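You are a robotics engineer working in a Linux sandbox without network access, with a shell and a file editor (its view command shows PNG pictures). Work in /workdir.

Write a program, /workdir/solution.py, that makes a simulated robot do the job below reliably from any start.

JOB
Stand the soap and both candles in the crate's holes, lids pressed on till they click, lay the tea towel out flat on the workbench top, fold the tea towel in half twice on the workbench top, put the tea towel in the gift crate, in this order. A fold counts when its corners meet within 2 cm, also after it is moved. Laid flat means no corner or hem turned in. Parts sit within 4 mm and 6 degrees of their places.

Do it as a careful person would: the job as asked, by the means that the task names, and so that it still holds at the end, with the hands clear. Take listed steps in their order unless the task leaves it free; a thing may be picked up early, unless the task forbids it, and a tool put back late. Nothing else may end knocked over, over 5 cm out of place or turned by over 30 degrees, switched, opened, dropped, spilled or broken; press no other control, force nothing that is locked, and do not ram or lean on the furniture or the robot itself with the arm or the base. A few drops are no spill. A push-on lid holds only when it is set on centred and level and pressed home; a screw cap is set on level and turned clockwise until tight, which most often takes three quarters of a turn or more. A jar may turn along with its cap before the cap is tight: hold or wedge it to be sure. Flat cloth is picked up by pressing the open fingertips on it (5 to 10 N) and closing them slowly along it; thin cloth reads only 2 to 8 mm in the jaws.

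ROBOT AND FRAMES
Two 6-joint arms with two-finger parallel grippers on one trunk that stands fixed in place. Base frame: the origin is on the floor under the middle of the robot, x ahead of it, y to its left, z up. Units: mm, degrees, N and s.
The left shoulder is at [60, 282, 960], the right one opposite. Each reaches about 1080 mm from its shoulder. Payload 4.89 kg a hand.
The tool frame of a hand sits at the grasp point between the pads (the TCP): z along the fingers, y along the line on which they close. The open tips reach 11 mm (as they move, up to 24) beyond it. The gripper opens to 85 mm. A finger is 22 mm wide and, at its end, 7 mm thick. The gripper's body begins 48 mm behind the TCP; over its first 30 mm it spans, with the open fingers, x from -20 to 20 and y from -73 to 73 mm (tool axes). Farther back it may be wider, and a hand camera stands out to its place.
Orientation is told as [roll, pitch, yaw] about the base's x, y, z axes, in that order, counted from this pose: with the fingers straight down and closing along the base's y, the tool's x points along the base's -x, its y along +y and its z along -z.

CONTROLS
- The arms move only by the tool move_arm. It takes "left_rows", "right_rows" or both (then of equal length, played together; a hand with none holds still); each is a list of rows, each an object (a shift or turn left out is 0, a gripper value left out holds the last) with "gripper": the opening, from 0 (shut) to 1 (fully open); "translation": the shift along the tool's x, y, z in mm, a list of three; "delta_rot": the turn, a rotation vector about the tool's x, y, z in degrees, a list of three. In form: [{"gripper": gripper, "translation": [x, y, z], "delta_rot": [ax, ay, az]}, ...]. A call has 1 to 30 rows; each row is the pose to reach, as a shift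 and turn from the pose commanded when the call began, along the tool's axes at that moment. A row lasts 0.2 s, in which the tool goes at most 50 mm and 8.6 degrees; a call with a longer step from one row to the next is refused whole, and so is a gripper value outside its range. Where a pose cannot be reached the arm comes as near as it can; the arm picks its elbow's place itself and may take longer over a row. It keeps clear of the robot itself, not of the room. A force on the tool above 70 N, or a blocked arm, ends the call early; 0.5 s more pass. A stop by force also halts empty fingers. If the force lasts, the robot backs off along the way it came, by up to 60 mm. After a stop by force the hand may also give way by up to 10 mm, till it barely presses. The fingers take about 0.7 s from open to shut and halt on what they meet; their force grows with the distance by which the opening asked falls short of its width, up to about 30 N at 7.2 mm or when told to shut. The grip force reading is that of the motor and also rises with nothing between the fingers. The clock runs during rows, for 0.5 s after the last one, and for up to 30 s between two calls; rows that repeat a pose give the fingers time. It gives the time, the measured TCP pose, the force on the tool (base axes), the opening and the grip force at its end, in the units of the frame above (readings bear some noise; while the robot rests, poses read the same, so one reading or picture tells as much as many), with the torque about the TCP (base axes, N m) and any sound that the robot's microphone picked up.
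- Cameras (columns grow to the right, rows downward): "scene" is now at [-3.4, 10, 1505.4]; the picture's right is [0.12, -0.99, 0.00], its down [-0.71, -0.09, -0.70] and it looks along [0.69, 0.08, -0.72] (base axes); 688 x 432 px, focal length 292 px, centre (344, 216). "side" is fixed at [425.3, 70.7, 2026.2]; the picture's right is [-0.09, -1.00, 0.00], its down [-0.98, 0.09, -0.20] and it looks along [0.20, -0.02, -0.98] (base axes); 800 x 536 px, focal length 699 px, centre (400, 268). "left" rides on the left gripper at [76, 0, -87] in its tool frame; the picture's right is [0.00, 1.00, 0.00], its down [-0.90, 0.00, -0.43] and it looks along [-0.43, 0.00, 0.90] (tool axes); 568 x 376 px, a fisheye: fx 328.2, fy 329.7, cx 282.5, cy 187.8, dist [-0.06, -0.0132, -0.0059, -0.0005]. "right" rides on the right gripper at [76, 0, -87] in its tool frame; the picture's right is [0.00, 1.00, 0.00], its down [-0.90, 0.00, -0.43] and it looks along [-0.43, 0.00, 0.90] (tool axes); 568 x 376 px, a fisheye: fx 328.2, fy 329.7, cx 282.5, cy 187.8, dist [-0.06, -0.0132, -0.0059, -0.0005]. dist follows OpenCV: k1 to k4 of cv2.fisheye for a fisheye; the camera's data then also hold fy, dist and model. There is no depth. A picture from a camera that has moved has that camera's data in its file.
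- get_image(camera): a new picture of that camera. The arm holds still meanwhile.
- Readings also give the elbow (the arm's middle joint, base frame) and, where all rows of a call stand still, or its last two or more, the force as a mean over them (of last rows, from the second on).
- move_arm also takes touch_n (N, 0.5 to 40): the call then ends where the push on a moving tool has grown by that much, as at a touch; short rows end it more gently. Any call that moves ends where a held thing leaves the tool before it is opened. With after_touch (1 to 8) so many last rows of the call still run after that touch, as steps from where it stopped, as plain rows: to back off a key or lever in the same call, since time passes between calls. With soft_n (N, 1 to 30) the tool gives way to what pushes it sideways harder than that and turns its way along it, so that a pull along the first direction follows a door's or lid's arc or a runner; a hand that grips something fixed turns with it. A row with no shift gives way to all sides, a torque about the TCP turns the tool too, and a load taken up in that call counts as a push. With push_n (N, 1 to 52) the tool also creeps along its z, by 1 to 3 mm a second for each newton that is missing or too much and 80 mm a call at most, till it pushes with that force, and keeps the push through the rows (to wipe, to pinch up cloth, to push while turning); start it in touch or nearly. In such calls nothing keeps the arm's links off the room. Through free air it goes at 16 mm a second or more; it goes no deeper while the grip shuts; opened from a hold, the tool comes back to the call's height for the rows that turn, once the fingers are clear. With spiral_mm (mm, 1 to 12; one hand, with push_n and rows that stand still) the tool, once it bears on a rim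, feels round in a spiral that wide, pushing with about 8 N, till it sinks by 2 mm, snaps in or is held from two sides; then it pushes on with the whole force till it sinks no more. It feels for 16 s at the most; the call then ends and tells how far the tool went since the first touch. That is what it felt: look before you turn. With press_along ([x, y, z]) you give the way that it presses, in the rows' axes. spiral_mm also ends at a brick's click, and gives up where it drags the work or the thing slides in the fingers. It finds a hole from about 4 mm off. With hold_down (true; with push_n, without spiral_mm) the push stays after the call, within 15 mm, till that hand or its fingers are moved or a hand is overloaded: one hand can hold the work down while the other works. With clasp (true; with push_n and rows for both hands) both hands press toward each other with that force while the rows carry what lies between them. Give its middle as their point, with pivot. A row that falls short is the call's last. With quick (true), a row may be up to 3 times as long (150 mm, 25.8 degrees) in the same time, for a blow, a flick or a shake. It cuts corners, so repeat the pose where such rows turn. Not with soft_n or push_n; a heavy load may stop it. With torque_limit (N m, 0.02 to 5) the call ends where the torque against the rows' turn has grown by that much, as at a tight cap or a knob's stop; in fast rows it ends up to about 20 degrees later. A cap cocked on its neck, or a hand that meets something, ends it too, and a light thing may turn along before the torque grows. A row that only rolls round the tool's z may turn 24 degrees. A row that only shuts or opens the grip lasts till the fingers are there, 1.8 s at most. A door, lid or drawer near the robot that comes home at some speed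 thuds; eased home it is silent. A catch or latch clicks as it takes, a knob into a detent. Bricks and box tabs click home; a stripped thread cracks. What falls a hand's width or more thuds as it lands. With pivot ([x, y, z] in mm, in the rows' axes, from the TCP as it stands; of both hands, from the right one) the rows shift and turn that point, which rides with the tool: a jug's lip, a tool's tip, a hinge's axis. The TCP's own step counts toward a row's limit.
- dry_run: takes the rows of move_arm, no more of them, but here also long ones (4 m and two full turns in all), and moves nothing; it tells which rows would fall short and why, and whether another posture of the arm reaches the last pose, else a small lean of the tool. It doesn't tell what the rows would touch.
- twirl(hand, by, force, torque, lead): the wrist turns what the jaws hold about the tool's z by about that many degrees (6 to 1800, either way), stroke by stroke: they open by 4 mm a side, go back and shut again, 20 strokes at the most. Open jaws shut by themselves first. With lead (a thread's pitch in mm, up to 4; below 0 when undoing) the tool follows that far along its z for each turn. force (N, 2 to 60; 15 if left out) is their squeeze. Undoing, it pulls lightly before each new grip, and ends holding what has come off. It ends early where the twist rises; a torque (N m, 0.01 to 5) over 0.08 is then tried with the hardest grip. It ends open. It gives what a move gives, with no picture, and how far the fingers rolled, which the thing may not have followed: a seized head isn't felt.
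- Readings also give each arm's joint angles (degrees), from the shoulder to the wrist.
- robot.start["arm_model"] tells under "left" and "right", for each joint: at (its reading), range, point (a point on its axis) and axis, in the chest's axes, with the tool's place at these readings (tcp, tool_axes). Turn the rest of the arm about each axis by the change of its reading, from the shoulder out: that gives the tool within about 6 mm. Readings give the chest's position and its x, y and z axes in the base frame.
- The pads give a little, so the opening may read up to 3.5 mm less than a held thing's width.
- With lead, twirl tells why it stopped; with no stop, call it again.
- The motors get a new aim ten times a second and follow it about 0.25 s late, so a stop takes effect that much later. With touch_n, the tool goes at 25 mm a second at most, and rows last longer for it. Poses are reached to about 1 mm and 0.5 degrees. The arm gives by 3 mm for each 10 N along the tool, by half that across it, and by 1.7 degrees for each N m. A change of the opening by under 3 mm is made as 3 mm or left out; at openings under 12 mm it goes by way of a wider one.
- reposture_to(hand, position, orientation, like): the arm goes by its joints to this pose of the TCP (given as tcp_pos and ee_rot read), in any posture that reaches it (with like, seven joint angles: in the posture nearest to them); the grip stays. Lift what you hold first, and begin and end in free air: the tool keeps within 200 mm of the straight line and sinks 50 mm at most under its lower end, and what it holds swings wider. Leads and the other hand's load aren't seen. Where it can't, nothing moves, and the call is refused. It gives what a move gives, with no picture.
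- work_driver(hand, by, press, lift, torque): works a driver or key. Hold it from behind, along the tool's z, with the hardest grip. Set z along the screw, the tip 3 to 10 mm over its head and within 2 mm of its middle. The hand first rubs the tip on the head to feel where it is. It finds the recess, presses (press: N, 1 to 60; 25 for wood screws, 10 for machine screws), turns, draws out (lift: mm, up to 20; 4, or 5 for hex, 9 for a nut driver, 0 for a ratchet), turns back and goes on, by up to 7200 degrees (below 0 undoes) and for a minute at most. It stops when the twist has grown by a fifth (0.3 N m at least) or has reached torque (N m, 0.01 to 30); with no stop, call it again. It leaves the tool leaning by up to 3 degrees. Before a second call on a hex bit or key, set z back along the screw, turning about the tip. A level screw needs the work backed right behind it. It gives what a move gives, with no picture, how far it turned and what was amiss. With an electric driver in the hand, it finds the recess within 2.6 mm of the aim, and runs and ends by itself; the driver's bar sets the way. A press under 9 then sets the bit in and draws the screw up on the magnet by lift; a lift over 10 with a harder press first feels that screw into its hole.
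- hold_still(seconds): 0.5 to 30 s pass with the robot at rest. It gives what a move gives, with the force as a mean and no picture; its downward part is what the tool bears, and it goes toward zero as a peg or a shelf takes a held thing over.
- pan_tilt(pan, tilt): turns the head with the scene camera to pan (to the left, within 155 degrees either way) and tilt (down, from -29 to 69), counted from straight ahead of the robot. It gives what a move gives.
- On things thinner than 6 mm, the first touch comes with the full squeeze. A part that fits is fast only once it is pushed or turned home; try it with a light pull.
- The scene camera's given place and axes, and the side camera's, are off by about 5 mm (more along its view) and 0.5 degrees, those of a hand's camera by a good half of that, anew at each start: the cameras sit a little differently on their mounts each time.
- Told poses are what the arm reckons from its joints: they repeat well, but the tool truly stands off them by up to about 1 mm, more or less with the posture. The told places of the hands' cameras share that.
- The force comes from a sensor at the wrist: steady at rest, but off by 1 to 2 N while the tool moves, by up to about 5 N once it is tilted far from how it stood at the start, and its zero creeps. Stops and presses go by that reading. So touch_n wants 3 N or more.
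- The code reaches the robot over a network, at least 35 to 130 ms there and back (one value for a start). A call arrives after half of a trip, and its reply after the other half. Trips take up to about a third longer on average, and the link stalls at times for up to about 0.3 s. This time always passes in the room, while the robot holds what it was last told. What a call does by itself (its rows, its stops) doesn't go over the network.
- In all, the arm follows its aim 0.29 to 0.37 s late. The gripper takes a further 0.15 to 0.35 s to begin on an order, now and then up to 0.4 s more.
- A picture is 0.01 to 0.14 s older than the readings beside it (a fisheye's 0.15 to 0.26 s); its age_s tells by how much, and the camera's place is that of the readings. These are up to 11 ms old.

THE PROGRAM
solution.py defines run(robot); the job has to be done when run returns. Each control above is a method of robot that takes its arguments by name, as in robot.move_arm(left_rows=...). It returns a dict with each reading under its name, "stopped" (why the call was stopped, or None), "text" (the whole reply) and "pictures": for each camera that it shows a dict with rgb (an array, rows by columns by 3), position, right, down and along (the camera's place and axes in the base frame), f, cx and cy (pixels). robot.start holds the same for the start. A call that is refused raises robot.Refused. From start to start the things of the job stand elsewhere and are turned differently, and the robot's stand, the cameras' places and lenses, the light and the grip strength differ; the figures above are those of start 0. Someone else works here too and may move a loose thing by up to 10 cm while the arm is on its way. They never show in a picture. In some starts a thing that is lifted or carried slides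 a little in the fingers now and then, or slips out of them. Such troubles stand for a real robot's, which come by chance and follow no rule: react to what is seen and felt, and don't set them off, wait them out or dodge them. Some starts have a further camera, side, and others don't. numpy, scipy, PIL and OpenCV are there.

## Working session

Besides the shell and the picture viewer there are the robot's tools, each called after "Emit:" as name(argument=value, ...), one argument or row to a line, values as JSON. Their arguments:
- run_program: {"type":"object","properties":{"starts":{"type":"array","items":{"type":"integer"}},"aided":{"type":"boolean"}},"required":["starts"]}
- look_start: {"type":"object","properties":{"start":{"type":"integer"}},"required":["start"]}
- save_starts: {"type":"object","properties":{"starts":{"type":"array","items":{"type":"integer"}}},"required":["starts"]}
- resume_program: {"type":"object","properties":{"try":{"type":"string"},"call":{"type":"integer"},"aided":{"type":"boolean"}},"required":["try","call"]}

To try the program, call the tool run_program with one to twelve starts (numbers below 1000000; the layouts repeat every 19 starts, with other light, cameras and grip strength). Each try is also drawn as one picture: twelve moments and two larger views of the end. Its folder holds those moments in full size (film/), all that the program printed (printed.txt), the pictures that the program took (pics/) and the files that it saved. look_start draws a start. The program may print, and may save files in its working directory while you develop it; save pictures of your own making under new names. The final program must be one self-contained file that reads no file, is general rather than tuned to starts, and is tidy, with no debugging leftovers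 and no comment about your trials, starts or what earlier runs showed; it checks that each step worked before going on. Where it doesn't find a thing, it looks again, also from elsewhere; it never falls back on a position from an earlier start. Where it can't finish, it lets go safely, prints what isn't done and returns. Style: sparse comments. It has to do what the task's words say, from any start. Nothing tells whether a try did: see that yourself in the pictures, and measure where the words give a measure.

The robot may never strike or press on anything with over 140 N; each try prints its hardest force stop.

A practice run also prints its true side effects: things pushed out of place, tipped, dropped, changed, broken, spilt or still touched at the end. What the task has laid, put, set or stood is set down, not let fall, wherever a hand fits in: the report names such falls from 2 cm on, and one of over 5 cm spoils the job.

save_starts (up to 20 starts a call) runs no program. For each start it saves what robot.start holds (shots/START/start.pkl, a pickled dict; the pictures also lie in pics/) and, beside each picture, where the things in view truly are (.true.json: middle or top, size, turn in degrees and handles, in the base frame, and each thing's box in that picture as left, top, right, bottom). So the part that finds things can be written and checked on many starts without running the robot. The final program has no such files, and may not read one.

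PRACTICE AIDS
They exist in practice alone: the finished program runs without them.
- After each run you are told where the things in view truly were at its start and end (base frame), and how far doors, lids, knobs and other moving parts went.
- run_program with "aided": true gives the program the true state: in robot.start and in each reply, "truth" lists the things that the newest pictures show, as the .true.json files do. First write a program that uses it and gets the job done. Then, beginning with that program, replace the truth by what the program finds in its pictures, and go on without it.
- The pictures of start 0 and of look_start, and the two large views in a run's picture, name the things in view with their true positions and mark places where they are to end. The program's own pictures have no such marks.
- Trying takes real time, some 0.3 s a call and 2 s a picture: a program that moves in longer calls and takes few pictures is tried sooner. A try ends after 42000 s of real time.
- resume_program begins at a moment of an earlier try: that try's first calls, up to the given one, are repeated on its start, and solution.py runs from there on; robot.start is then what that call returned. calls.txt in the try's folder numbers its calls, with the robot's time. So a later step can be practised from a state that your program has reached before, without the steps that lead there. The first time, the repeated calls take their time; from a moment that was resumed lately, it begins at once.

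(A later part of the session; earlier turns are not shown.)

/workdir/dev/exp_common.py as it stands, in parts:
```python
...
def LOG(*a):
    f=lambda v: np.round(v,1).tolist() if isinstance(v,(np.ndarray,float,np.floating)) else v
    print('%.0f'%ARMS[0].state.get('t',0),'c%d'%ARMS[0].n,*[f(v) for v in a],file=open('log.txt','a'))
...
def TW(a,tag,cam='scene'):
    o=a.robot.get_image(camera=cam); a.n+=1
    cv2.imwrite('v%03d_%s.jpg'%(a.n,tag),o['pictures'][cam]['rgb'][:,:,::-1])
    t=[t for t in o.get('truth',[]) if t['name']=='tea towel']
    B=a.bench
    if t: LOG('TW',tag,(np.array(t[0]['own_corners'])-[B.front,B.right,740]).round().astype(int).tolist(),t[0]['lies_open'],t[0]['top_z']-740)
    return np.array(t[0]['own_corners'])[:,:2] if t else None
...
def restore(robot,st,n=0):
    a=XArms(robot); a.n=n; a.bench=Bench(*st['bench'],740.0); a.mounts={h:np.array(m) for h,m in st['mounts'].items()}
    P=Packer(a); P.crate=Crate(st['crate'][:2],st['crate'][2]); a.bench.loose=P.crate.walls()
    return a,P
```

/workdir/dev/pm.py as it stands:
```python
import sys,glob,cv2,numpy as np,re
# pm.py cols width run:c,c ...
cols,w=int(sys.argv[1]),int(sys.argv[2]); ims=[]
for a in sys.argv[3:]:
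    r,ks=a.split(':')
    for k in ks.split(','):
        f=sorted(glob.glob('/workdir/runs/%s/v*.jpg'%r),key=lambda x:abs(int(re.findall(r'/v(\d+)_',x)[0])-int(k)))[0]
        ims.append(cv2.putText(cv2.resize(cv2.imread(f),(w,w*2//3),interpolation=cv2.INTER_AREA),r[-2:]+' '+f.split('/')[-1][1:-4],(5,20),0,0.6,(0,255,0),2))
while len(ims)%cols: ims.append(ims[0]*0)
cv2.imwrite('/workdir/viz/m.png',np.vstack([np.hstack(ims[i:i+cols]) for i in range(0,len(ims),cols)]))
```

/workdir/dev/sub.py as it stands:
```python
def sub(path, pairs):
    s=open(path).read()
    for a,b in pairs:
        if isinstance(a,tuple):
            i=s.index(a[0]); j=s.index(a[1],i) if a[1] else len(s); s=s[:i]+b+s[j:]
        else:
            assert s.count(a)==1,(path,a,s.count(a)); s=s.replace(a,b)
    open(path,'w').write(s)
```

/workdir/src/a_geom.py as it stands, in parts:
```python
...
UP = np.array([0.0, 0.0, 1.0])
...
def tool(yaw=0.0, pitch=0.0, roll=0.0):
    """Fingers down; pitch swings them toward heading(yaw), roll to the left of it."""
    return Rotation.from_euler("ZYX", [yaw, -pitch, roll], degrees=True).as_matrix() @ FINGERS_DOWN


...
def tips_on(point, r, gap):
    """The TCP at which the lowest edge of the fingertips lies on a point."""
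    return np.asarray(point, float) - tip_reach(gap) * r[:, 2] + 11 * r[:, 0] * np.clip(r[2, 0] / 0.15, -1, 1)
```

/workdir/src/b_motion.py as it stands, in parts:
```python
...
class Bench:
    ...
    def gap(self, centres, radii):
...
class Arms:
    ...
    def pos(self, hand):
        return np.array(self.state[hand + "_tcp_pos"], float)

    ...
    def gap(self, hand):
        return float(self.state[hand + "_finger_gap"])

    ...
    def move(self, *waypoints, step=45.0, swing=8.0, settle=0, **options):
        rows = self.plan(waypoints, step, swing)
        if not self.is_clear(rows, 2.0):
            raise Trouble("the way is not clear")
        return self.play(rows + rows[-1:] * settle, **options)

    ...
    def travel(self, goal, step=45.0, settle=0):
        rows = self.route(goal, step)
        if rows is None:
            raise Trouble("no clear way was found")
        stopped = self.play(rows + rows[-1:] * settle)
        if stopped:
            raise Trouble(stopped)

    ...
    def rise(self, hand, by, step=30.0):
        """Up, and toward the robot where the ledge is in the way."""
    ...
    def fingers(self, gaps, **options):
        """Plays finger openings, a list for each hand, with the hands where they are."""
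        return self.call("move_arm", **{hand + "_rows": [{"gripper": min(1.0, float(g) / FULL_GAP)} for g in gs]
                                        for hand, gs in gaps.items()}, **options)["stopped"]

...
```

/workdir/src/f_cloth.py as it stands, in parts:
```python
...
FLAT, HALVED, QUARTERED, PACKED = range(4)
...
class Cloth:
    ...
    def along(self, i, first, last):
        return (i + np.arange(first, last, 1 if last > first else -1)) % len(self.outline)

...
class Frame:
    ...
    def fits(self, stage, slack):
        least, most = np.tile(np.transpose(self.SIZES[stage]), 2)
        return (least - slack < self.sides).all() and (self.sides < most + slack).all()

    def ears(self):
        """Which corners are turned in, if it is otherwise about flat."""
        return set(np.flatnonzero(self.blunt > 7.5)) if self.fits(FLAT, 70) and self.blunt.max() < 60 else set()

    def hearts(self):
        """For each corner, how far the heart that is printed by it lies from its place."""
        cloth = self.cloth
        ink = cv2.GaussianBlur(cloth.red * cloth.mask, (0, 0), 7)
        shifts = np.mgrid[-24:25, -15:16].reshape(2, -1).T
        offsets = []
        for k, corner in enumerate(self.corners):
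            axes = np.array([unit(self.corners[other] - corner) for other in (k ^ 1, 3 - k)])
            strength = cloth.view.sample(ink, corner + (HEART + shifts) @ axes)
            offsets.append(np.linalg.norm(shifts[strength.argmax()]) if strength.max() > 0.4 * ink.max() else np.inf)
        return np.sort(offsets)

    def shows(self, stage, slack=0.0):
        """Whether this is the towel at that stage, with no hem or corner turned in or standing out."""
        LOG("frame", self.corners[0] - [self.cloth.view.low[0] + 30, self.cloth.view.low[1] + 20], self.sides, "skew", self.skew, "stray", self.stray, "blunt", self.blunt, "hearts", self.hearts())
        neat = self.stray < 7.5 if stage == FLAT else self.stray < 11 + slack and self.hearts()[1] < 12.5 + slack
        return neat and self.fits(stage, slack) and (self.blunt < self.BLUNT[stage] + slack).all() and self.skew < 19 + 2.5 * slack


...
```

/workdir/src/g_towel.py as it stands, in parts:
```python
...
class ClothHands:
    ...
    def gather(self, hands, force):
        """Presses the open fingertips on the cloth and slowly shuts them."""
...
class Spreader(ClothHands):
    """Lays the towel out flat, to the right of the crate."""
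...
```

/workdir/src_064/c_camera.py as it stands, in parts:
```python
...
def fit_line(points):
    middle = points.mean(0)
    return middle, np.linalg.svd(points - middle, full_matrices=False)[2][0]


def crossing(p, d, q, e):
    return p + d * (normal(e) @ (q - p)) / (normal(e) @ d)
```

```bash
cd /workdir; for r in 026 027 028 029 030 033 034 035 036 037; do d=$(ls -d runs/${r}_*); echo "== $d"; cat $d/log.txt $d/printed.txt 2>/dev/null | grep -i "pinch\|gap\|hung\|slack\|lift" | cut -c1-190 | head -7; done; ls runs/033_start14 | head -20
```

```text
== runs/026_start14
540 c221 pinched {'left': 6.9, 'right': 2.8} [[0.0, -22.0, 6.0], [0.0, -22.0, 7.0]]
540 c222 TW pinched [[66, 526, 15], [56, 566, 1], [38, 248, 1], [96, 274, 2]] 0.5 26.0
540 c223 TW pinched [[66, 526, 15], [56, 566, 1], [38, 248, 1], [96, 274, 2]] 0.5 26.0
== runs/027_start14
522 c214 TW pinched [[38, 536, 8], [30, 558, 1], [4, 246, 1], [64, 270, 2]] 0.5 33.0
531 c220 TW pinched [[38, 534, 8], [30, 558, 1], [12, 320, 4], [72, 338, 7]] 0.4 48.0
left_finger_gap: 2.3
== runs/028_start14
465 c184 pinched {'left': 3.9, 'right': 2.8} [[1.0, 0.0, 5.0], [0.0, 0.0, 5.0]]
474 c187 TW hung [[356, 234, 35], [346, 222, 32], [28, 212, 19], [36, 230, 17]] 0.1 262.0
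519 c202 pinched {'left': 5.5, 'right': 7.6} [[1.0, -0.0, 14.0], [1.0, 0.0, 14.0]]
525 c204 TW hung [[294, 308, 1], [286, 282, 13], [258, 278, 12], [260, 286, 10]] 0.1 173.0
== runs/029_start14
526 c206 TW pinch [[354, 300, 1], [346, 290, 2], [24, 288, 1], [32, 290, 1]] 0.5 33.0
539 c209 TW pinch [[328, 284, 1], [314, 276, 2], [58, 266, 2], [64, 272, 1]] 0.4 34.0
539 c209 pinched {'left': 8.1, 'right': 6.9} [[1.0, 0.0, 14.0], [1.0, 1.0, 14.0]]
544 c211 TW hung [[254, 298, 6], [288, 286, 14], [256, 278, 11], [260, 286, 11]] 0.1 171.0
== runs/030_start14
576 c226 TW pinch [[256, 290, 1], [236, 282, 4], [230, 278, 1], [234, 284, 2]] 0.2 37.0
581 c229 TW pinch [[264, 294, 1], [246, 284, 7], [240, 278, 1], [244, 286, 2]] 0.2 38.0
581 c229 pinched {'left': 6.0, 'right': 8.7} [[31.0, 0.0, 9.0], [31.0, 0.0, 9.0]]
593 c232 TW hung [[342, 688, 53], [360, 690, 73], [334, 686, 60], [334, 692, 68]] 0.1 206.0
== runs/033_start14
484 c217 TW pinch [[58, 257, 7], [53, 260, 1], [309, 254, 1], [310, 254, 3]] 0.4 37.0
484 c217 pinched [6.9, 6.4] [14, 15]
490 c219 TW hung [[282, 213, 37], [297, 217, 29], [303, 214, 30], [307, 215, 33]] 0.1 193.0
== runs/034_start14
484 c217 TW pinch [[53, 258, 6], [51, 261, 1], [312, 259, 1], [311, 258, 3]] 0.4 35.0
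484 c217 pinched [12.4, 19.6] [14, 14]
490 c219 TW hung [[54, 258, 7], [51, 261, 1], [311, 258, 2], [311, 258, 3]] 0.4 36.0
== runs/035_start14
485 c218 TW pinch [[59, 256, 7], [56, 259, 1], [311, 256, 1], [311, 256, 3]] 0.4 35.0
485 c218 pinched [5.3, 4.4] [14, 14]
491 c220 TW hung [[276, 211, 35], [287, 214, 29], [313, 211, 29], [316, 212, 33]] 0.1 189.0
== runs/036_start14
491 c217 TW pinch [[58, 256, 7], [55, 259, 1], [311, 258, 1], [311, 257, 3]] 0.4 34.0
491 c217 pinched [8.1, 5.5] [14, 14]
497 c219 TW hung [[277, 210, 38], [287, 214, 30], [309, 210, 30], [312, 212, 34]] 0.1 191.0
532 c234 TW pinch [[202, 211, 1], [211, 217, 1], [214, 212, 3], [201, 213, 5]] 0.2 37.0
532 c234 pinched [12.9, 8.7] [16, 16]
542 c237 TW hung [[193, 678, 141], [207, 681, 143], [209, 675, 144], [201, 675, 160]] 0.1 204.0
542 c238 TW hung [[193, 678, 141], [207, 681, 143], [209, 675, 144], [201, 675, 160]] 0.1 204.0
== runs/037_start14
491 c219 TW pinch [[56, 257, 7], [53, 260, 1], [310, 257, 1], [310, 256, 3]] 0.4 34.0
491 c219 pinched {'left': 7.6, 'right': 8.5} [[-1.0, -0.0, 14.0], [1.0, 1.0, 14.0]]
498 c221 TW hung [[274, 213, 34], [283, 217, 30], [299, 210, 29], [309, 212, 32]] 0.1 190.0
541 c241 TW pinch [[203, 213, 1], [207, 217, 1], [212, 213, 3], [203, 212, 5]] 0.2 38.0
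541 c241 pinched {'left': 8.7, 'right': 15.2} [[1.0, -1.0, 17.0], [0.0, 0.0, 16.0]]
552 c244 TW hung [[187, 692, 136], [195, 697, 136], [197, 691, 136], [194, 688, 151]] 0.1 200.0
calls.txt
film.png
log.txt
printed.txt
shot210.pkl
shot226.pkl
solution.py
v217_pinch.jpg
v219_hung.jpg
v221_down.jpg
v227_survey.jpg
```

```bash
cd /workdir; cat dev/mk.sh; grep STATE runs/065_start72/log.txt | head -1; grep " c24[5-9] " runs/065_start72/log.txt | cut -c1-200; sed -n 246,249p runs/065_start72/calls.txt | cut -c1-150
cd dev; export PYTHONPATH=.:$PYTHONPATH; cat > ed.py <<'EOF'
from sub import sub
sub('../src/f_cloth.py',[
(('    def ears(self):','    def hearts'),'''    def chamfer(self, k):
        """How far a corner falls short of the point that the outline runs toward on either side of it."""
        cloth = self.cloth
        i = np.argmin(np.linalg.norm(cloth.outline - self.corners[k], axis=1))
        before, after = (fit_line(cloth.outline[cloth.along(i, 14 * way, 50 * way)]) for way in (1, -1))
        return np.linalg.norm(cloth.outline - crossing(*before, *after), axis=1).min()

    def ears(self):
        """Which corners are turned in, if it is otherwise about flat."""
        about_flat = self.fits(FLAT, 70) and self.blunt.max() < 60
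        return {k for k in range(4) if about_flat and (self.blunt[k] > self.BLUNT[FLAT] or self.chamfer(k) > 6.4)}

'''),
('        neat = self.stray < 7.5 if stage == FLAT else self.stray < 11 + slack and self.hearts()[1] < 12.5 + slack\n',
'''        neat = (self.stray < 7.5 and not self.ears() if stage == FLAT
                else self.stray < 11 + slack and self.hearts()[1] < 12.5 + slack)
'''),
])
EOF
python3 ed.py
```

```text
#!/bin/bash
# experiment build: mk.sh < body
cd /workdir; cat $(ls src/[a-y]_*.py) dev/exp_common.py - > solution.py; python3 -m py_compile solution.py; date
188 c98 STATE {'bench': (468.0, -479.0), 'crate': [668.4, 311.5, 270.1], 'mounts': {'left': [0.04, -0.94, 4.44, 0.12, 0.03, -0.35], 'right': [2.33, -0.27, -1.91, 0.13, -0.04, 0.23]}, 'home': [692.8, 273.1, 171.0]}
553 c247 TW survey [[313, 260, 2], [304, 254, 1], [303, 263, 8], [316, 258, 4]] 0.3 26.0
553 c247 frame [139.5, 255.9] [176.8, 241.1, 165.2, 239.0] skew 5.8 stray 6.9 blunt [4.3, 4.1, 1.1, 2.1] hearts [8.5, 9.8, inf, inf]
553 c247 TROUBLE the towel does not lie as it should
246 553.4 s get_image
247 553.6 s get_image
248 554.5 s move_arm
249 556.6 s move_arm
```

```bash
cd /workdir; cat > dev/st72.py <<'EOF'
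ST={'bench': (468.0, -479.0), 'crate': [668.4, 311.5, 270.1], 'mounts': {'left': [0.04, -0.94, 4.44, 0.12, 0.03, -0.35], 'right': [2.33, -0.27, -1.91, 0.13, -0.04, 0.23]}, 'home': [692.8, 273.1, 171.0]}
EOF
cat dev/st72.py - <<'EOF' | bash dev/mk.sh
@guarded
def run(robot):
    a,P=restore(robot,ST,247); S=Spreader(a,P); B=a.bench
    for (x,y),w,f in (((190,440),36,3),((190,365),20,7),((190,290),30,3),((285,440),24,5),((285,365),42,3),((285,290),30,5)):
        r=tool(0); p=tips_on([B.front+x,B.right+y,748],r,w)
        a.travel({'right':(p+50*UP,r,w)},settle=3); a.move({'right':(p+8*UP,r)},step=15)
        S.gather(['right'],f); g=a.gap('right')
        a.rise('right',30,15); LOG('try',w,f,g,a.gap('right')); TW(a,'up','right')
        a.move({'right':(a.pos('right')-24*UP,r)},step=15); a.fingers({'right':[20,w+8,w+8]}); a.rise('right',40)
EOF
```

```text
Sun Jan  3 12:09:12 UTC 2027
```

Emit:
resume_program(
  try="065_start72",
  call=247,
  aided=true,
)

```text
start 72: the program ran to its end; ended at 647 s after 54 calls; force stops 0; side effects: none; picture: runs/066_start72/film.png
truly, at the start (base frame, mm): green potted candle middle [782.0, 248.0, 770.0], turned 171.0 degrees; green potted candle middle [600.0, 277.0, 770.0], turned 171.0 degrees; purple soap bar middle [695.0, 290.0, 770.0], turned 179.0 degrees; wooden candle lid middle [776.0, 348.0, 756.0], turned 171.0 degrees; wooden candle lid middle [637.0, 370.0, 756.0], turned 171.0 degrees; tea towel middle [668.0, -328.0, 765.0], its own corners [[655.0, -356.0, 741.0], [742.0, -240.0, 741.0], [620.0, -288.0, 781.0], [552.0, -434.0, 741.0]], 19% lying open; workbench top top [698.0, 110.0, 740.0], turned -90.0 degrees; gift crate top [699.0, 309.0, 746.0], turned 171.0 degrees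; gift crate middle [693.0, 275.0, 756.0], turned 171.0 degrees; candle pyramid leaflet middle [901.0, 330.0, 991.0], turned -90.0 degrees; ribbon rack leaflet middle [901.0, -110.0, 991.0], turned -90.0 degrees; yellow baby t-shirt middle [728.0, 600.0, 763.0], its own corners (two of the hem, then the upper outer ends) [[784.0, 551.0, 775.0], [632.0, 550.0, 742.0], [714.0, 696.0, 741.0], [803.0, 568.0, 767.0]], the middle of its top edge [795.0, 555.0, 742.0], 25% lying open
truly, at the end (base frame, mm): green potted candle middle [780.0, 410.0, 770.0], turned -91.0 degrees; green potted candle middle [780.0, 215.0, 770.0], turned -91.0 degrees; purple soap bar middle [781.0, 313.0, 770.0], turned -90.0 degrees; wooden candle lid middle [780.0, 410.0, 797.0], turned -90.0 degrees; wooden candle lid middle [780.0, 215.0, 797.0], turned -90.0 degrees; tea towel middle [703.0, -107.0, 744.0], its own corners [[782.0, -219.0, 742.0], [773.0, -225.0, 741.0], [779.0, -213.0, 749.0], [784.0, -222.0, 744.0]], 26% lying open; workbench top top [698.0, 110.0, 740.0], turned -90.0 degrees; gift crate top [634.0, 313.0, 746.0], turned -90.0 degrees; ribbon rack leaflet middle [901.0, -110.0, 991.0], turned -90.0 degrees; gift crate middle [669.0, 312.0, 756.0], turned -90.0 degrees
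```

```bash
cd /workdir; cat runs/066*/log.txt | cut -c1-150; python3 dev/pm.py 3 560 066_start72:$(ls runs/066*/ | grep "^v" | sed 's/v\([0-9]*\)_.*/\1/' | paste -sd,)
```

```text
569 c252 try 36 3 0.0 0.0
569 c253 TW up [[313, 260, 2], [304, 254, 1], [303, 263, 8], [316, 258, 4]] 0.3 28.0
581 c261 try 20 7 0.0 0.0
581 c262 TW up [[312, 259, 2], [302, 254, 1], [302, 263, 8], [315, 258, 4]] 0.3 28.0
593 c270 try 30 3 0.0 0.0
593 c271 TW up [[312, 259, 2], [302, 254, 1], [302, 263, 8], [315, 258, 4]] 0.3 28.0
611 c279 try 24 5 0.0 0.0
611 c280 TW up [[312, 259, 2], [302, 254, 1], [302, 263, 8], [315, 258, 4]] 0.3 30.0
625 c288 try 42 3 1.6 1.6
625 c289 TW up [[315, 263, 2], [306, 257, 1], [321, 290, 6], [318, 262, 4]] 0.3 41.0
643 c297 try 30 5 0.0 0.0
643 c298 TW up [[314, 260, 2], [305, 254, 1], [311, 266, 9], [316, 257, 4]] 0.3 32.0
```

View /workdir/viz/m.png

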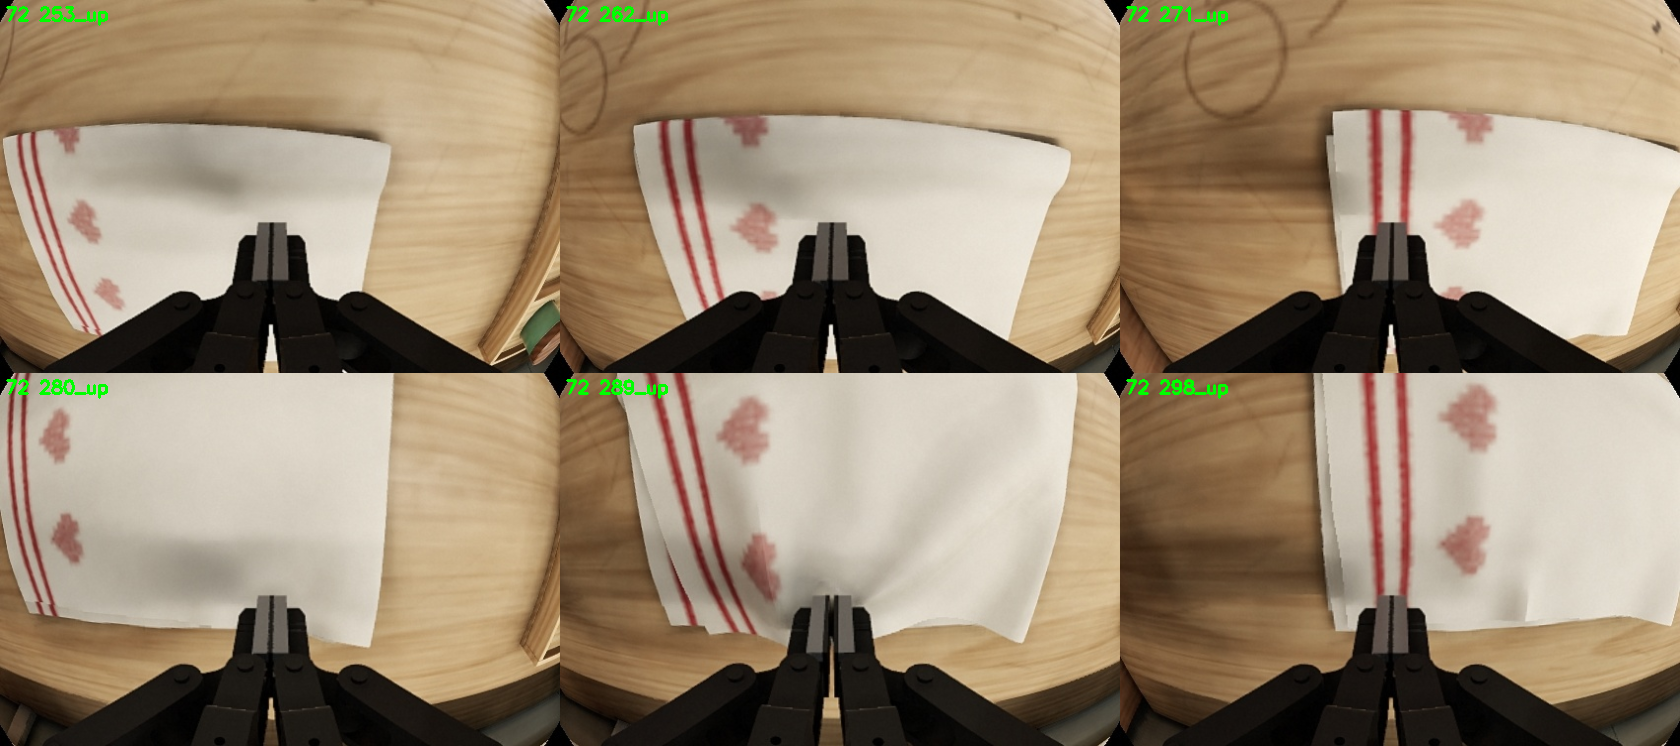

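```bash
cd /workdir; cat dev/st72.py - <<'EOF' | bash dev/mk.sh
@guarded
def run(robot):
    a,P=restore(robot,ST,247); S=Spreader(a,P); B=a.bench
    for (x,y),w,f in (((280,293),42,5),((190,440),48,5),((190,297),48,7),((280,450),42,7),((235,370),55,7)):
        r=tool(0); p=tips_on([B.front+x,B.right+y,748],r,w)
        a.travel({'right':(p+50*UP,r,w)},settle=3); a.move({'right':(p+8*UP,r)},step=15)
        S.gather(['right'],f); g=a.gap('right')
        a.rise('right',30,15); LOG('try',w,f,g,a.gap('right')); TW(a,'up','right')
        a.move({'right':(a.pos('right')-24*UP,r)},step=15); a.fingers({'right':[20,w+8,w+8]}); a.rise('right',40)
EOF
```

```text
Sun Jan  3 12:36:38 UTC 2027
```

Emit:
resume_program(
  try="065_start72",
  call=247,
  aided=true,
)

```text
start 72: the program ran to its end; ended at 632 s after 45 calls; force stops 0; side effects: none; picture: runs/067_start72/film.png
truly, at the start (base frame, mm): green potted candle middle [782.0, 248.0, 770.0], turned 171.0 degrees; green potted candle middle [600.0, 277.0, 770.0], turned 171.0 degrees; purple soap bar middle [695.0, 290.0, 770.0], turned 179.0 degrees; wooden candle lid middle [776.0, 348.0, 756.0], turned 171.0 degrees; wooden candle lid middle [637.0, 370.0, 756.0], turned 171.0 degrees; tea towel middle [668.0, -328.0, 765.0], its own corners [[655.0, -356.0, 741.0], [742.0, -240.0, 741.0], [620.0, -288.0, 781.0], [552.0, -434.0, 741.0]], 19% lying open; workbench top top [698.0, 110.0, 740.0], turned -90.0 degrees; gift crate top [699.0, 309.0, 746.0], turned 171.0 degrees; gift crate middle [693.0, 275.0, 756.0], turned 171.0 degrees; candle pyramid leaflet middle [901.0, 330.0, 991.0], turned -90.0 degrees; ribbon rack leaflet middle [901.0, -110.0, 991.0], turned -90.0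 degrees; yellow baby t-shirt middle [728.0, 600.0, 763.0], its own corners (two of the hem, then the upper outer ends) [[784.0, 551.0, 775.0], [632.0, 550.0, 742.0], [714.0, 696.0, 741.0], [803.0, 568.0, 767.0]], the middle of its top edge [795.0, 555.0, 742.0], 25% lying open
truly, at the end (base frame, mm): green potted candle middle [780.0, 410.0, 770.0], turned -91.0 degrees; green potted candle middle [780.0, 215.0, 770.0], turned -91.0 degrees; purple soap bar middle [781.0, 313.0, 770.0], turned -90.0 degrees; wooden candle lid middle [780.0, 410.0, 797.0], turned -90.0 degrees; wooden candle lid middle [780.0, 215.0, 797.0], turned -90.0 degrees; tea towel middle [701.0, -104.0, 747.0], its own corners [[792.0, -185.0, 741.0], [775.0, -216.0, 741.0], [773.0, -190.0, 757.0], [795.0, -185.0, 743.0]], 23% lying open; workbench top top [698.0, 110.0, 740.0], turned -90.0 degrees; gift crate top [634.0, 313.0, 746.0], turned -90.0 degrees; ribbon rack leaflet middle [901.0, -110.0, 991.0], turned -90.0 degrees; gift crate middle [669.0, 312.0, 756.0], turned -90.0 degrees
```

```bash
cd /workdir; cat runs/067*/log.txt | cut -c1-150
```

```text
564 c252 try 42 5 1.9 1.9
564 c253 TW up [[313, 259, 2], [303, 254, 1], [287, 269, 26], [315, 257, 3]] 0.2 51.0
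579 c261 try 48 5 1.9 1.9
579 c262 TW up [[308, 261, 2], [298, 256, 1], [287, 265, 16], [310, 259, 4]] 0.2 51.0
593 c270 try 48 7 6.5 6.0
593 c271 TW up [[287, 249, 1], [278, 248, 1], [258, 250, 10], [289, 247, 2]] 0.2 52.0
613 c279 try 42 7 7.6 4.0
613 c280 TW up [[306, 254, 2], [295, 252, 1], [286, 251, 13], [309, 252, 3]] 0.2 55.0
628 c288 try 55 7 4.3 4.3
628 c289 TW up [[321, 300, 1], [304, 268, 1], [303, 296, 14], [324, 300, 3]] 0.2 65.0
```

```bash
cd /workdir; ls; wc -l src/*; cat dev/full.sh dev/mk.sh; cat src/a_geom.py src/z_main.py
```

```text
__pycache__
dev
pics
runs
shots
solution.py
src
src_064
start0
viz
    86 src/a_geom.py
   313 src/b_motion.py
   165 src/c_camera.py
   318 src/d_sight.py
   477 src/e_parts.py
   305 src/f_cloth.py
   425 src/g_towel.py
   312 src/h_fold.py
    74 src/z_main.py
  2475 total
#!/bin/bash
# full build with logging: full.sh [extra.py]
cd /workdir; cat $(ls src/[a-z]_*.py) dev/exp_common.py > solution.py
echo 'Arms=XArms; run=guarded(run)' >> solution.py; [ -n "$1" ] && cat $1 >> solution.py; python3 -m py_compile solution.py; date
#!/bin/bash
# experiment build: mk.sh < body
cd /workdir; cat $(ls src/[a-y]_*.py) dev/exp_common.py - > solution.py; python3 -m py_compile solution.py; date
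import contextlib
import copy
import dataclasses
import itertools
import math

import cv2
import numpy as np
from scipy import ndimage, optimize
from scipy.spatial.transform import Rotation

HANDS = ("left", "right")
SIDE = {"left": 1.0, "right": -1.0}
OTHER = {"left": "right", "right": "left"}
UP = np.array([0.0, 0.0, 1.0])
FINGERS_DOWN = np.diag([-1.0, 1.0, -1.0])
FULL_GAP = 85.0
GRIP = 20.0
BENCH_TOP = 740.0
TIME_LIMIT = 1800.0
CAMERA_AT = np.array([76.0, 0.0, -87.0])
CAMERA_AXIS = np.array([-0.4307, 0.0, 0.9025])


class Trouble(Exception):
    """A step did not work."""


def unit(v):
    v = np.asarray(v, float)
    return v / max(np.linalg.norm(v), 1e-9)


def dist(a, b):
    return float(np.linalg.norm(np.asarray(a, float) - np.asarray(b, float)))


def heading(deg):
    return np.array([math.cos(math.radians(deg)), math.sin(math.radians(deg))])


def bearing(v):
    return math.degrees(math.atan2(v[1], v[0]))


def wrap(deg, period=360.0):
    return (deg + period / 2) % period - period / 2


def normal(v):
    return np.array([-v[1], v[0]])


def at(xy, z):
    return np.array([xy[0], xy[1], z], float)


def turned(axis, deg):
    return Rotation.from_rotvec(unit(axis) * math.radians(deg)).as_matrix()


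def tool(yaw=0.0, pitch=0.0, roll=0.0):
    """Fingers down; pitch swings them toward heading(yaw), roll to the left of it."""
    return Rotation.from_euler("ZYX", [yaw, -pitch, roll], degrees=True).as_matrix() @ FINGERS_DOWN


def stood_up(r):
    """The nearest turn of the hand with the fingers straight down."""
    axis = np.cross(r[:, 2], -UP)
    return turned(axis, math.degrees(math.atan2(np.linalg.norm(axis), -r[2, 2]))) @ r


def angle_between(r0, r1):
    return math.degrees(math.acos(np.clip((np.trace(r0.T @ r1) - 1) / 2, -1, 1)))


def tip_reach(gap):
    """How far the fingertips stand beyond the TCP at an opening."""
    return 24.0 - 57.0 * (1 - math.sqrt(1 - (max(gap / 2 - 5.5, 0) / 57.0) ** 2))


def tips_on(point, r, gap):
    """The TCP at which the lowest edge of the fingertips lies on a point."""
    return np.asarray(point, float) - tip_reach(gap) * r[:, 2] + 11 * r[:, 0] * np.clip(r[2, 0] / 0.15, -1, 1)


# ---------------------------------------------------------------- the job

class Job:
    STEPS = ["lay the towel out flat", "fold the towel once", "fold the towel again", "put the towel in the crate"]

    def __init__(self, arms):
        self.arms, self.packer = arms, Packer(arms)
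        self.spreader = self.folder = self.home = None
        self.done = 0

    def put_down(self):
        for hands in filter(None, (self.spreader, self.folder)):
            hands.put_down(*hands.held)

    def fold_towel(self):
        """Takes the steps in turn, each from a look that shows the last one done."""
        folder, self.done = self.folder, 0
        self.packer.park("right")
        self.packer.look_at_crate()
        self.packer.make_room(640)
        LOG("STATE", keep(self.arms, self.packer, home=[*self.home.xy.round(1).tolist(), round(float(self.home.yaw), 1)]))
        frame = self.spreader.spread()
        for stage, step in enumerate((folder.fold_once, folder.fold_again, folder.put_in_crate)):
            self.done = stage + 1
            for last in (False, False, True):
                try:
                    frame = step(frame)
                    break
                except Trouble:
                    if last:
                        raise
                    self.put_down()
                    frame = folder.checked(stage)

    def check_crate(self):
        """Notes a towel that lies in the crate as it should, and takes out one that does not."""
        folder = self.folder
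        cloth = folder.seen_in_crate()
        if cloth and self.done == 3 and folder.is_packed(cloth):
            self.done = 4
        elif cloth and self.arms.has_time():
            folder.take_out(cloth)

    def do(self):
        packer = self.packer
        packer.find_room()
        packer.pack()
        packer.look_at_crate()
        self.home = packer.crate
        self.spreader, self.folder = Spreader(self.arms, packer), Folder(self.arms, packer)
        while self.done < len(self.STEPS) and self.arms.has_time():
            for step in (self.fold_towel, self.put_down, self.check_crate, self.put_down):
                with contextlib.suppress(Trouble):
                    step()
            self.folder.slack = min(self.folder.slack + 0.7, 3.5)

    def tidy_up(self):
        self.put_down()
        if self.home:
            self.packer.park("right")
            self.packer.slide_crate(self.home, 10)
        if self.arms.bench:
            self.packer.park("left")


def run(robot):
    job = Job(Arms(robot))
    for step in (job.do, job.tidy_up):
        try:
            step()
        except Trouble as trouble:
            print("Stopped:", trouble)
    for item in job.packer.undone() + job.STEPS[job.done:]:
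        print("Not done:", item)
```

```bash
cd /workdir; cat src/b_motion.py
```

```text
# ---------------------------------------------------------------- arms

def arm_posture(hand, p, r):
    """For one or many poses: spheres that cover the arm, elbow up; the wrist's roll; whether it gets there."""
    s = SIDE[hand]
    x, y, z = np.moveaxis(r, -1, 0)
    wrist = p - 242.0 * z
    base = np.array([60.0, 420.0 * s, 960.0]) + 0 * wrist
    d = wrist - base
    rho = np.hypot(d[..., :1], d[..., 1:2])
    phi = np.arctan2(d[..., 1:2], d[..., :1]) + s * np.arcsin(134.5 / np.maximum(rho, 135))
    ahead = np.concatenate([np.cos(phi), np.sin(phi), 0 * phi], -1)
    out = s * np.cross(UP, ahead)
    link = s * np.cross(z, out)
    size = np.linalg.norm(link, axis=-1, keepdims=True)
    link = link / np.maximum(size, 1e-6)
    knuckle = wrist - 100.0 * link
    run, rise = ((knuckle - base) * ahead).sum(-1, keepdims=True), (knuckle - base)[..., 2:]
    c = (run ** 2 + rise ** 2 - 425.0 ** 2 - 392.2 ** 2) / (2 * 425.0 * 392.2)
    lift = np.arctan2(rise, run) + np.arctan2(392.2 * np.sqrt(np.maximum(1 - c ** 2, 0)), 425.0 + 392.2 * c)
    elbow = base + 425.0 * (np.cos(lift) * ahead + np.sin(lift) * UP)
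    spin = np.degrees(np.arctan2((np.cross(x, link) * z).sum(-1), -(link * x).sum(-1)))
    links = [(base - 138 * out, elbow - 138 * out, 62, 9), (elbow - 158 * out, elbow - 7 * out, 65, 4),
             (elbow - 7 * out, knuckle + 127 * out, 45, 14), (knuckle + 148 * out, knuckle, 53, 6),
             (knuckle - 15 * link, wrist, 48, 5), (wrist - 15 * z, p - 130 * z, 46, 5),
             (p - 92 * z - 40 * y, p - 92 * z + 40 * y, 32, 5), (p - 62 * z - 52 * y, p - 62 * z + 52 * y, 21, 8),
             (p - 108 * z + 40 * x, p - 100 * z + 84 * x, 25, 4)]
    centres = np.concatenate([np.linspace(a, b, n, axis=-2) for a, b, _, n in links], -2)
    radii = np.concatenate([np.full(n, float(radius)) for _, _, radius, n in links])
    reached = ((rho > 170) & (size > 0.25) & (c > -0.9) & (c < 0.95))[..., 0] & (abs(spin) < 168)
    return centres, radii, spin, reached


def apart(centres, radii, others):
    """Least distance between two arms, from the middle of the forearms on."""
    centres, radii, others = centres[..., 19:, :], radii[19:], others[19:]
    squares = ((centres ** 2).sum(-1)[..., None] + (others ** 2).sum(-1) - 2 * centres @ others.T).clip(0)
    return (np.sqrt(squares) - radii[:, None] - radii).min((-1, -2)) - 15


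class Bench:
    """The workbench and the furniture around it, as boxes along the base's axes."""

    DEPTH, WIDTH = 459.0, 1180.0

    def __init__(self, front, right, top):
        self.front, self.right, self.top = front, right, top
        self.back, self.left = front + self.DEPTH, right + self.WIDTH
        self.ledge = front + 368
        f, r, l, z = front, right, self.left, top
        self.boxes = np.array([
            [f - 8, r - 10, z - 40, f + 600, l + 10, z],
            [f - 54, r - 900, 0, f + 600, r - 25, 2200],
            [f - 85, r - 900, 0, f, r - 150, 2200],
            [f - 50, l + 12, 0, f + 600, l + 130, 2400],
            [f + 368, r + 125, z, f + 600, l - 125, z + 115],
            [f + 390, r, z, f + 600, l, z + 230],
            [f + 420, r, z, f + 600, l, 2400],
            [f + 288, r + 80, z + 505, f + 600, l - 80, z + 900]])
        self.loose = []

    def gap(self, centres, radii):
        squares = np.inf
        for box in self.boxes:
            outside = np.maximum(np.maximum(box[:3] - centres, centres - box[3:]), 0)
            squares = np.minimum(squares, np.einsum("...i,...i", outside, outside))
        gaps = np.sqrt(squares)
        low = centres[..., 2] < self.top + 180
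        for solid in self.loose if low.any() else ():
            gaps[low] = np.minimum(gaps[low], solid.gap(centres[low]))
        return (gaps - radii).min(-1)


class Arms:
    """Moves the hands to poses in the base frame and keeps the arms off the furniture."""

    def __init__(self, robot):
        self.robot = robot
        self.state = robot.start
        self.bench = None
        self.mounts = {}
        self.clicks = 0

    def call(self, name, **arguments):
        try:
            self.state = getattr(self.robot, name)(**arguments)
        except self.robot.Refused as refusal:
            raise Trouble(f"{name} was refused: {refusal}") from refusal
        self.clicks += any(sound in str(self.state.get("heard")) for sound in ("snap", "click"))
        return self.state

    def has_time(self):
        return self.state["t"] < TIME_LIMIT

    def pos(self, hand):
        return np.array(self.state[hand + "_tcp_pos"], float)

    def rot(self, hand):
        return Rotation.from_euler("xyz", self.state[hand + "_ee_rot"], degrees=True).as_matrix() @ FINGERS_DOWN

    def pose(self, hand):
        return self.pos(hand), self.rot(hand)

    def gap(self, hand):
        return float(self.state[hand + "_finger_gap"])

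    def force(self, hand):
        return np.array(self.state[hand + "_wrist_force"], float)

    def room(self, hand, p, r, other=None):
        """For one or many poses: the arm's distance from the furniture, and from the other arm at its pose."""
        centres, radii, _, reached = arm_posture(hand, p, r)
        least = self.bench.gap(centres, radii)
        if other is not None:
            least = np.minimum(least, apart(centres, radii, arm_posture(OTHER[hand], *other[:2])[0]))
        return np.where(reached, least, -1000.0)

    def clearance(self, poses):
        return min(float(self.room(hand, np.asarray(p, float), r, poses.get(OTHER[hand], self.pose(OTHER[hand]))))
                   for hand, (p, r, *_) in poses.items())

    def plan(self, waypoints, step=45.0, swing=8.0, start=None):
        """Rows of poses through waypoints, each a dict of hand: (position, rotation[, gap])."""
        hands = {hand for w in waypoints for hand in w}
        now = {hand: (start[hand][:2] if start and hand in start else self.pose(hand)) for hand in hands}
        rows = []
        for w in waypoints:
            legs = {}
            for hand in hands:
                p0, r0 = now[hand]
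                p1, r1, *gap = w.get(hand, now[hand])
                legs[hand] = (p0, np.asarray(p1, float), r0, *self.swing_and_spin(hand, p0, r0, p1, r1), gap)
                now[hand] = (np.asarray(p1, float), r1)
            n = max(max(dist(p0, p1) / step, math.hypot(np.linalg.norm(lean), spin) / swing)
                    for p0, p1, _, lean, spin, _ in legs.values())
            n = max(1, math.ceil(n))
            for f in np.arange(1, n + 1) / n:
                rows.append({hand: (p0 + f * (p1 - p0),
                                    Rotation.from_rotvec(f * lean, degrees=True).as_matrix() @ r0
                                    @ turned(UP, f * spin), *gap)
                             for hand, (p0, p1, r0, lean, spin, gap) in legs.items()})
        return rows

    @staticmethod
    def swing_and_spin(hand, p0, r0, p1, r1):
        """Splits a turn into a lean of the fingers and a roll that stays in the wrist's range."""
        axis = np.cross(r0[:, 2], r1[:, 2])
        lean = unit(axis) * math.degrees(math.atan2(np.linalg.norm(axis), r0[:, 2] @ r1[:, 2]))
        rest = (Rotation.from_rotvec(lean, degrees=True).as_matrix() @ r0).T @ r1
        spin = math.degrees(math.atan2(rest[1, 0], rest[0, 0]))
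        needed = arm_posture(hand, np.asarray(p1, float), r1)[2] - arm_posture(hand, p0, r0)[2]
        return lean, spin + 360 * round((needed - spin) / 360)

    def bend(self, rows, free_end=False):
        """Leans and turns the hands about their fingertips, as little as keeps the arms clear; None if nothing does."""
        start = {hand: self.pose(hand) for hand in rows[0]}
        rows = [dict(row) for row in (start, *rows) for _ in range(2)]
        for hand in sorted(start, reverse=True):
            others = [self.pose(OTHER[hand]) if len(start) == 1 else row["right"] if hand == "left" else None
                      for row in rows]
            least = min(11.0, self.clearance({hand: start[hand]}) - 1)
            if not free_end:
                least = min(least, max(self.room(hand, *rows[-1][hand][:2], others[-1]) - 1, 0.0))
            for beam in (100, 900):
                path = self.lean_along(hand, [row[hand] for row in rows], others, least, beam, free_end)
                if path:
                    break
            else:
                return None
            for row, pose in zip(rows, path):
                row[hand] = (*pose, *row[hand][2:])
        return [row for last, row in zip([start, *rows], rows)
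                if any(dist(last[hand][0], row[hand][0]) + angle_between(last[hand][1], row[hand][1]) > 0.1
                       for hand in row)] or rows[-1:]

    def lean_along(self, hand, poses, others, least, beam, free_end):
        """The cheapest walk over a lattice of leans and turns, a step at the most from pose to pose."""
        shape, spacing = (15, 15, 7), np.array([8.0, 8.0, 15.0])
        cells = np.indices(shape).reshape(3, -1).T - np.array(shape) // 2
        turns = (Rotation.from_rotvec(cells * spacing * [1, 1, 0], degrees=True)
                 * Rotation.from_rotvec(cells * spacing * [0, 0, 1], degrees=True)).as_matrix()
        effort = np.linalg.norm(cells * spacing, axis=1)
        change = 14.0 * abs(np.indices((3, 3, 3)) - 1).sum(0)

        def leaned(pose, k):
            r = turns[k] @ pose[1]
            return pose[0] + GRIP * (pose[1][:, 2] - r[..., 2]), r

        totals = [np.where(effort == 0, 0.0, 1e9)]
        for pose, other in zip(poses, others):
            cost = effort + ndimage.grey_erosion(totals[-1].reshape(shape), structure=-change, mode="nearest").ravel()
            tried = np.argsort(cost)[:min(beam, (cost < 1e9).sum())]
            room = self.room(hand, *leaned(pose, tried), other)
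            if not (room >= least).any():
                return None
            totals.append(np.full(len(cells), 1e9))
            totals[-1][tried] = np.where(room >= least, cost[tried] + 3 * (25 - room.clip(0, 25)), 1e9)
        k = np.argmin(totals[-1] if free_end else effort)
        if totals[-1][k] >= 1e9:
            return None
        path = []
        for pose, total in zip(poses[::-1], totals[-2::-1]):
            path.append(leaned(pose, k))
            steps = abs(cells - cells[k])
            k = np.argmin(np.where(steps.max(1) <= 1, total + 14.0 * steps.sum(1), np.inf))
        return path[::-1]

    def play(self, rows, **options):
        """Plays rows of poses; returns why they were stopped, if they were."""
        for first in range(0, len(rows), 30):
            arguments = {}
            for hand in rows[0]:
                p0, r0 = self.pose(hand)
                arguments[hand + "_rows"] = []
                for row in rows[first:first + 30]:
                    p, r, *gap = row[hand]
                    entry = {"translation": (r0.T @ (p - p0)).tolist(),
                             "delta_rot": Rotation.from_matrix(r0.T @ r).as_rotvec(degrees=True).tolist()}
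                    if gap:
                        entry["gripper"] = min(1.0, gap[0] / FULL_GAP)
                    arguments[hand + "_rows"].append(entry)
            stopped = self.call("move_arm", **arguments, **options)["stopped"]
            if stopped:
                return stopped
            last = rows[first:first + 30][-1]
            if "push_n" not in options and any(dist(self.pos(hand), pose[0]) > 15 for hand, pose in last.items()):
                LOG("SHORT", [(self.pos(hand) - pose[0]).round().tolist() for hand, pose in last.items()], self.state["text"][-300:].replace("\n", " "))
                return "the arm fell short"
        return None

    def is_clear(self, rows, margin):
        ends = [self.clearance(poses) for poses in ({hand: self.pose(hand) for hand in rows[0]}, rows[-1])]
        least = min(margin, ends[0] - 1, max(ends[1] - 1, 0.0))
        return all(self.clearance(row) >= least for row in rows)

    def move(self, *waypoints, step=45.0, swing=8.0, settle=0, **options):
        rows = self.plan(waypoints, step, swing)
        if not self.is_clear(rows, 2.0):
            raise Trouble("the way is not clear")
        return self.play(rows + rows[-1:] * settle, **options)

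    def route(self, goal, step=45.0):
        """Rows through free air to the poses, if need be by way of the open space over the bench's front."""
        bench = self.bench
        detours = [[]]
        for back, height, upright in ((130, 200, False), (130, 260, True), (20, 300, True), (-90, 330, True)):
            legs = []
            for poses in ({hand: self.pose(hand) for hand in goal}, goal):
                legs.append({hand: ([min(p[0], bench.front + back), max(p[1], bench.right + 130) if upright else p[1],
                                     max(p[2], bench.top + height)], stood_up(r) if upright else r)
                             for hand, (p, r, *_) in poses.items()})
            detours += [legs[:1], legs[1:], legs]
        for margin in (16.0, 9.0):
            for detour in detours:
                rows = self.plan([*detour, goal], step)
                if self.is_clear(rows, margin):
                    return rows
        for detour in detours[0], detours[3]:
            rows = self.bend(self.plan([*detour, goal], step)) if self.clearance(goal) > 0 else None
            if rows is not None:
                return self.plan(rows, step)
        return None

    def travel(self, goal, step=45.0, settle=0):
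        rows = self.route(goal, step)
        if rows is None:
            raise Trouble("no clear way was found")
        stopped = self.play(rows + rows[-1:] * settle)
        if stopped:
            raise Trouble(stopped)

    def lower(self, hand, by, touch, step=4.0, **options):
        """Straight down, till the hand meets something; tells whether it did."""
        p, r = self.pose(hand)
        return self.play(self.plan([{hand: (p - by * UP, r)}], step), touch_n=touch, **options) is not None

    def press(self, hand, force, rows=6, **options):
        self.call("move_arm", **{hand + "_rows": [{}] * rows}, push_n=force,
                  press_along=(self.rot(hand).T @ -UP).tolist(), **options)

    def rise(self, hand, by, step=30.0):
        """Up, and toward the robot where the ledge is in the way."""
        p, r = self.pose(hand)
        for back in (0.0, 0.3, 0.7):
            rows = self.plan([{hand: (p + [-back * by, 0, by], r)}], step)
            if self.is_clear(rows, 2.0) and self.clearance(rows[-1]) > 0:
                return self.play(rows)
        return self.play(self.plan([{hand: (p - by * r[:, 2], r)}], step))

    def fingers(self, gaps, **options):
        """Plays finger openings, a list for each hand, with the hands where they are."""
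        return self.call("move_arm", **{hand + "_rows": [{"gripper": min(1.0, float(g) / FULL_GAP)} for g in gs]
                                        for hand, gs in gaps.items()}, **options)["stopped"]

    def shot(self, camera):
        data = self.robot.get_image(camera=camera)["pictures"][camera]
        return Shot(data, {hand: self.pose(hand) for hand in HANDS}, {hand: self.gap(hand) for hand in HANDS},
                    camera if camera in HANDS else None, self.mounts.get(camera))

    def look(self, hand, target, away, yaw=0.0, spread=45, gap=FULL_GAP, side=UP):
        """A picture of a point from that far away, from as nearly that side as the room allows."""
        sight = turned([0, 1, 0], 13 if gap < 40 else 0) @ CAMERA_AXIS
        turns = [(tool(yaw + dy, pitch, roll), abs(dy)) for dy in range(-spread, spread + 1, 15)
                 for pitch in (-22, -11, -2, 8, 18, 28) for roll in (0, -12, 12, -24, 24, -36, 36)]
        turns.sort(key=lambda turn: math.degrees(math.acos(-0.999 * unit(side) @ turn[0] @ sight)) + 0.3 * turn[1])
        for r, _ in turns:
            p = np.asarray(target, float) - r @ (CAMERA_AT + away * sight)
            if self.clearance({hand: (p, r)}) > 16 and self.route({hand: (p, r)}) is not None:
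                self.travel({hand: (p, r, gap)}, settle=3 if abs(gap - self.gap(hand)) < 5 else 5)
                return self.shot(hand)
        return None
```

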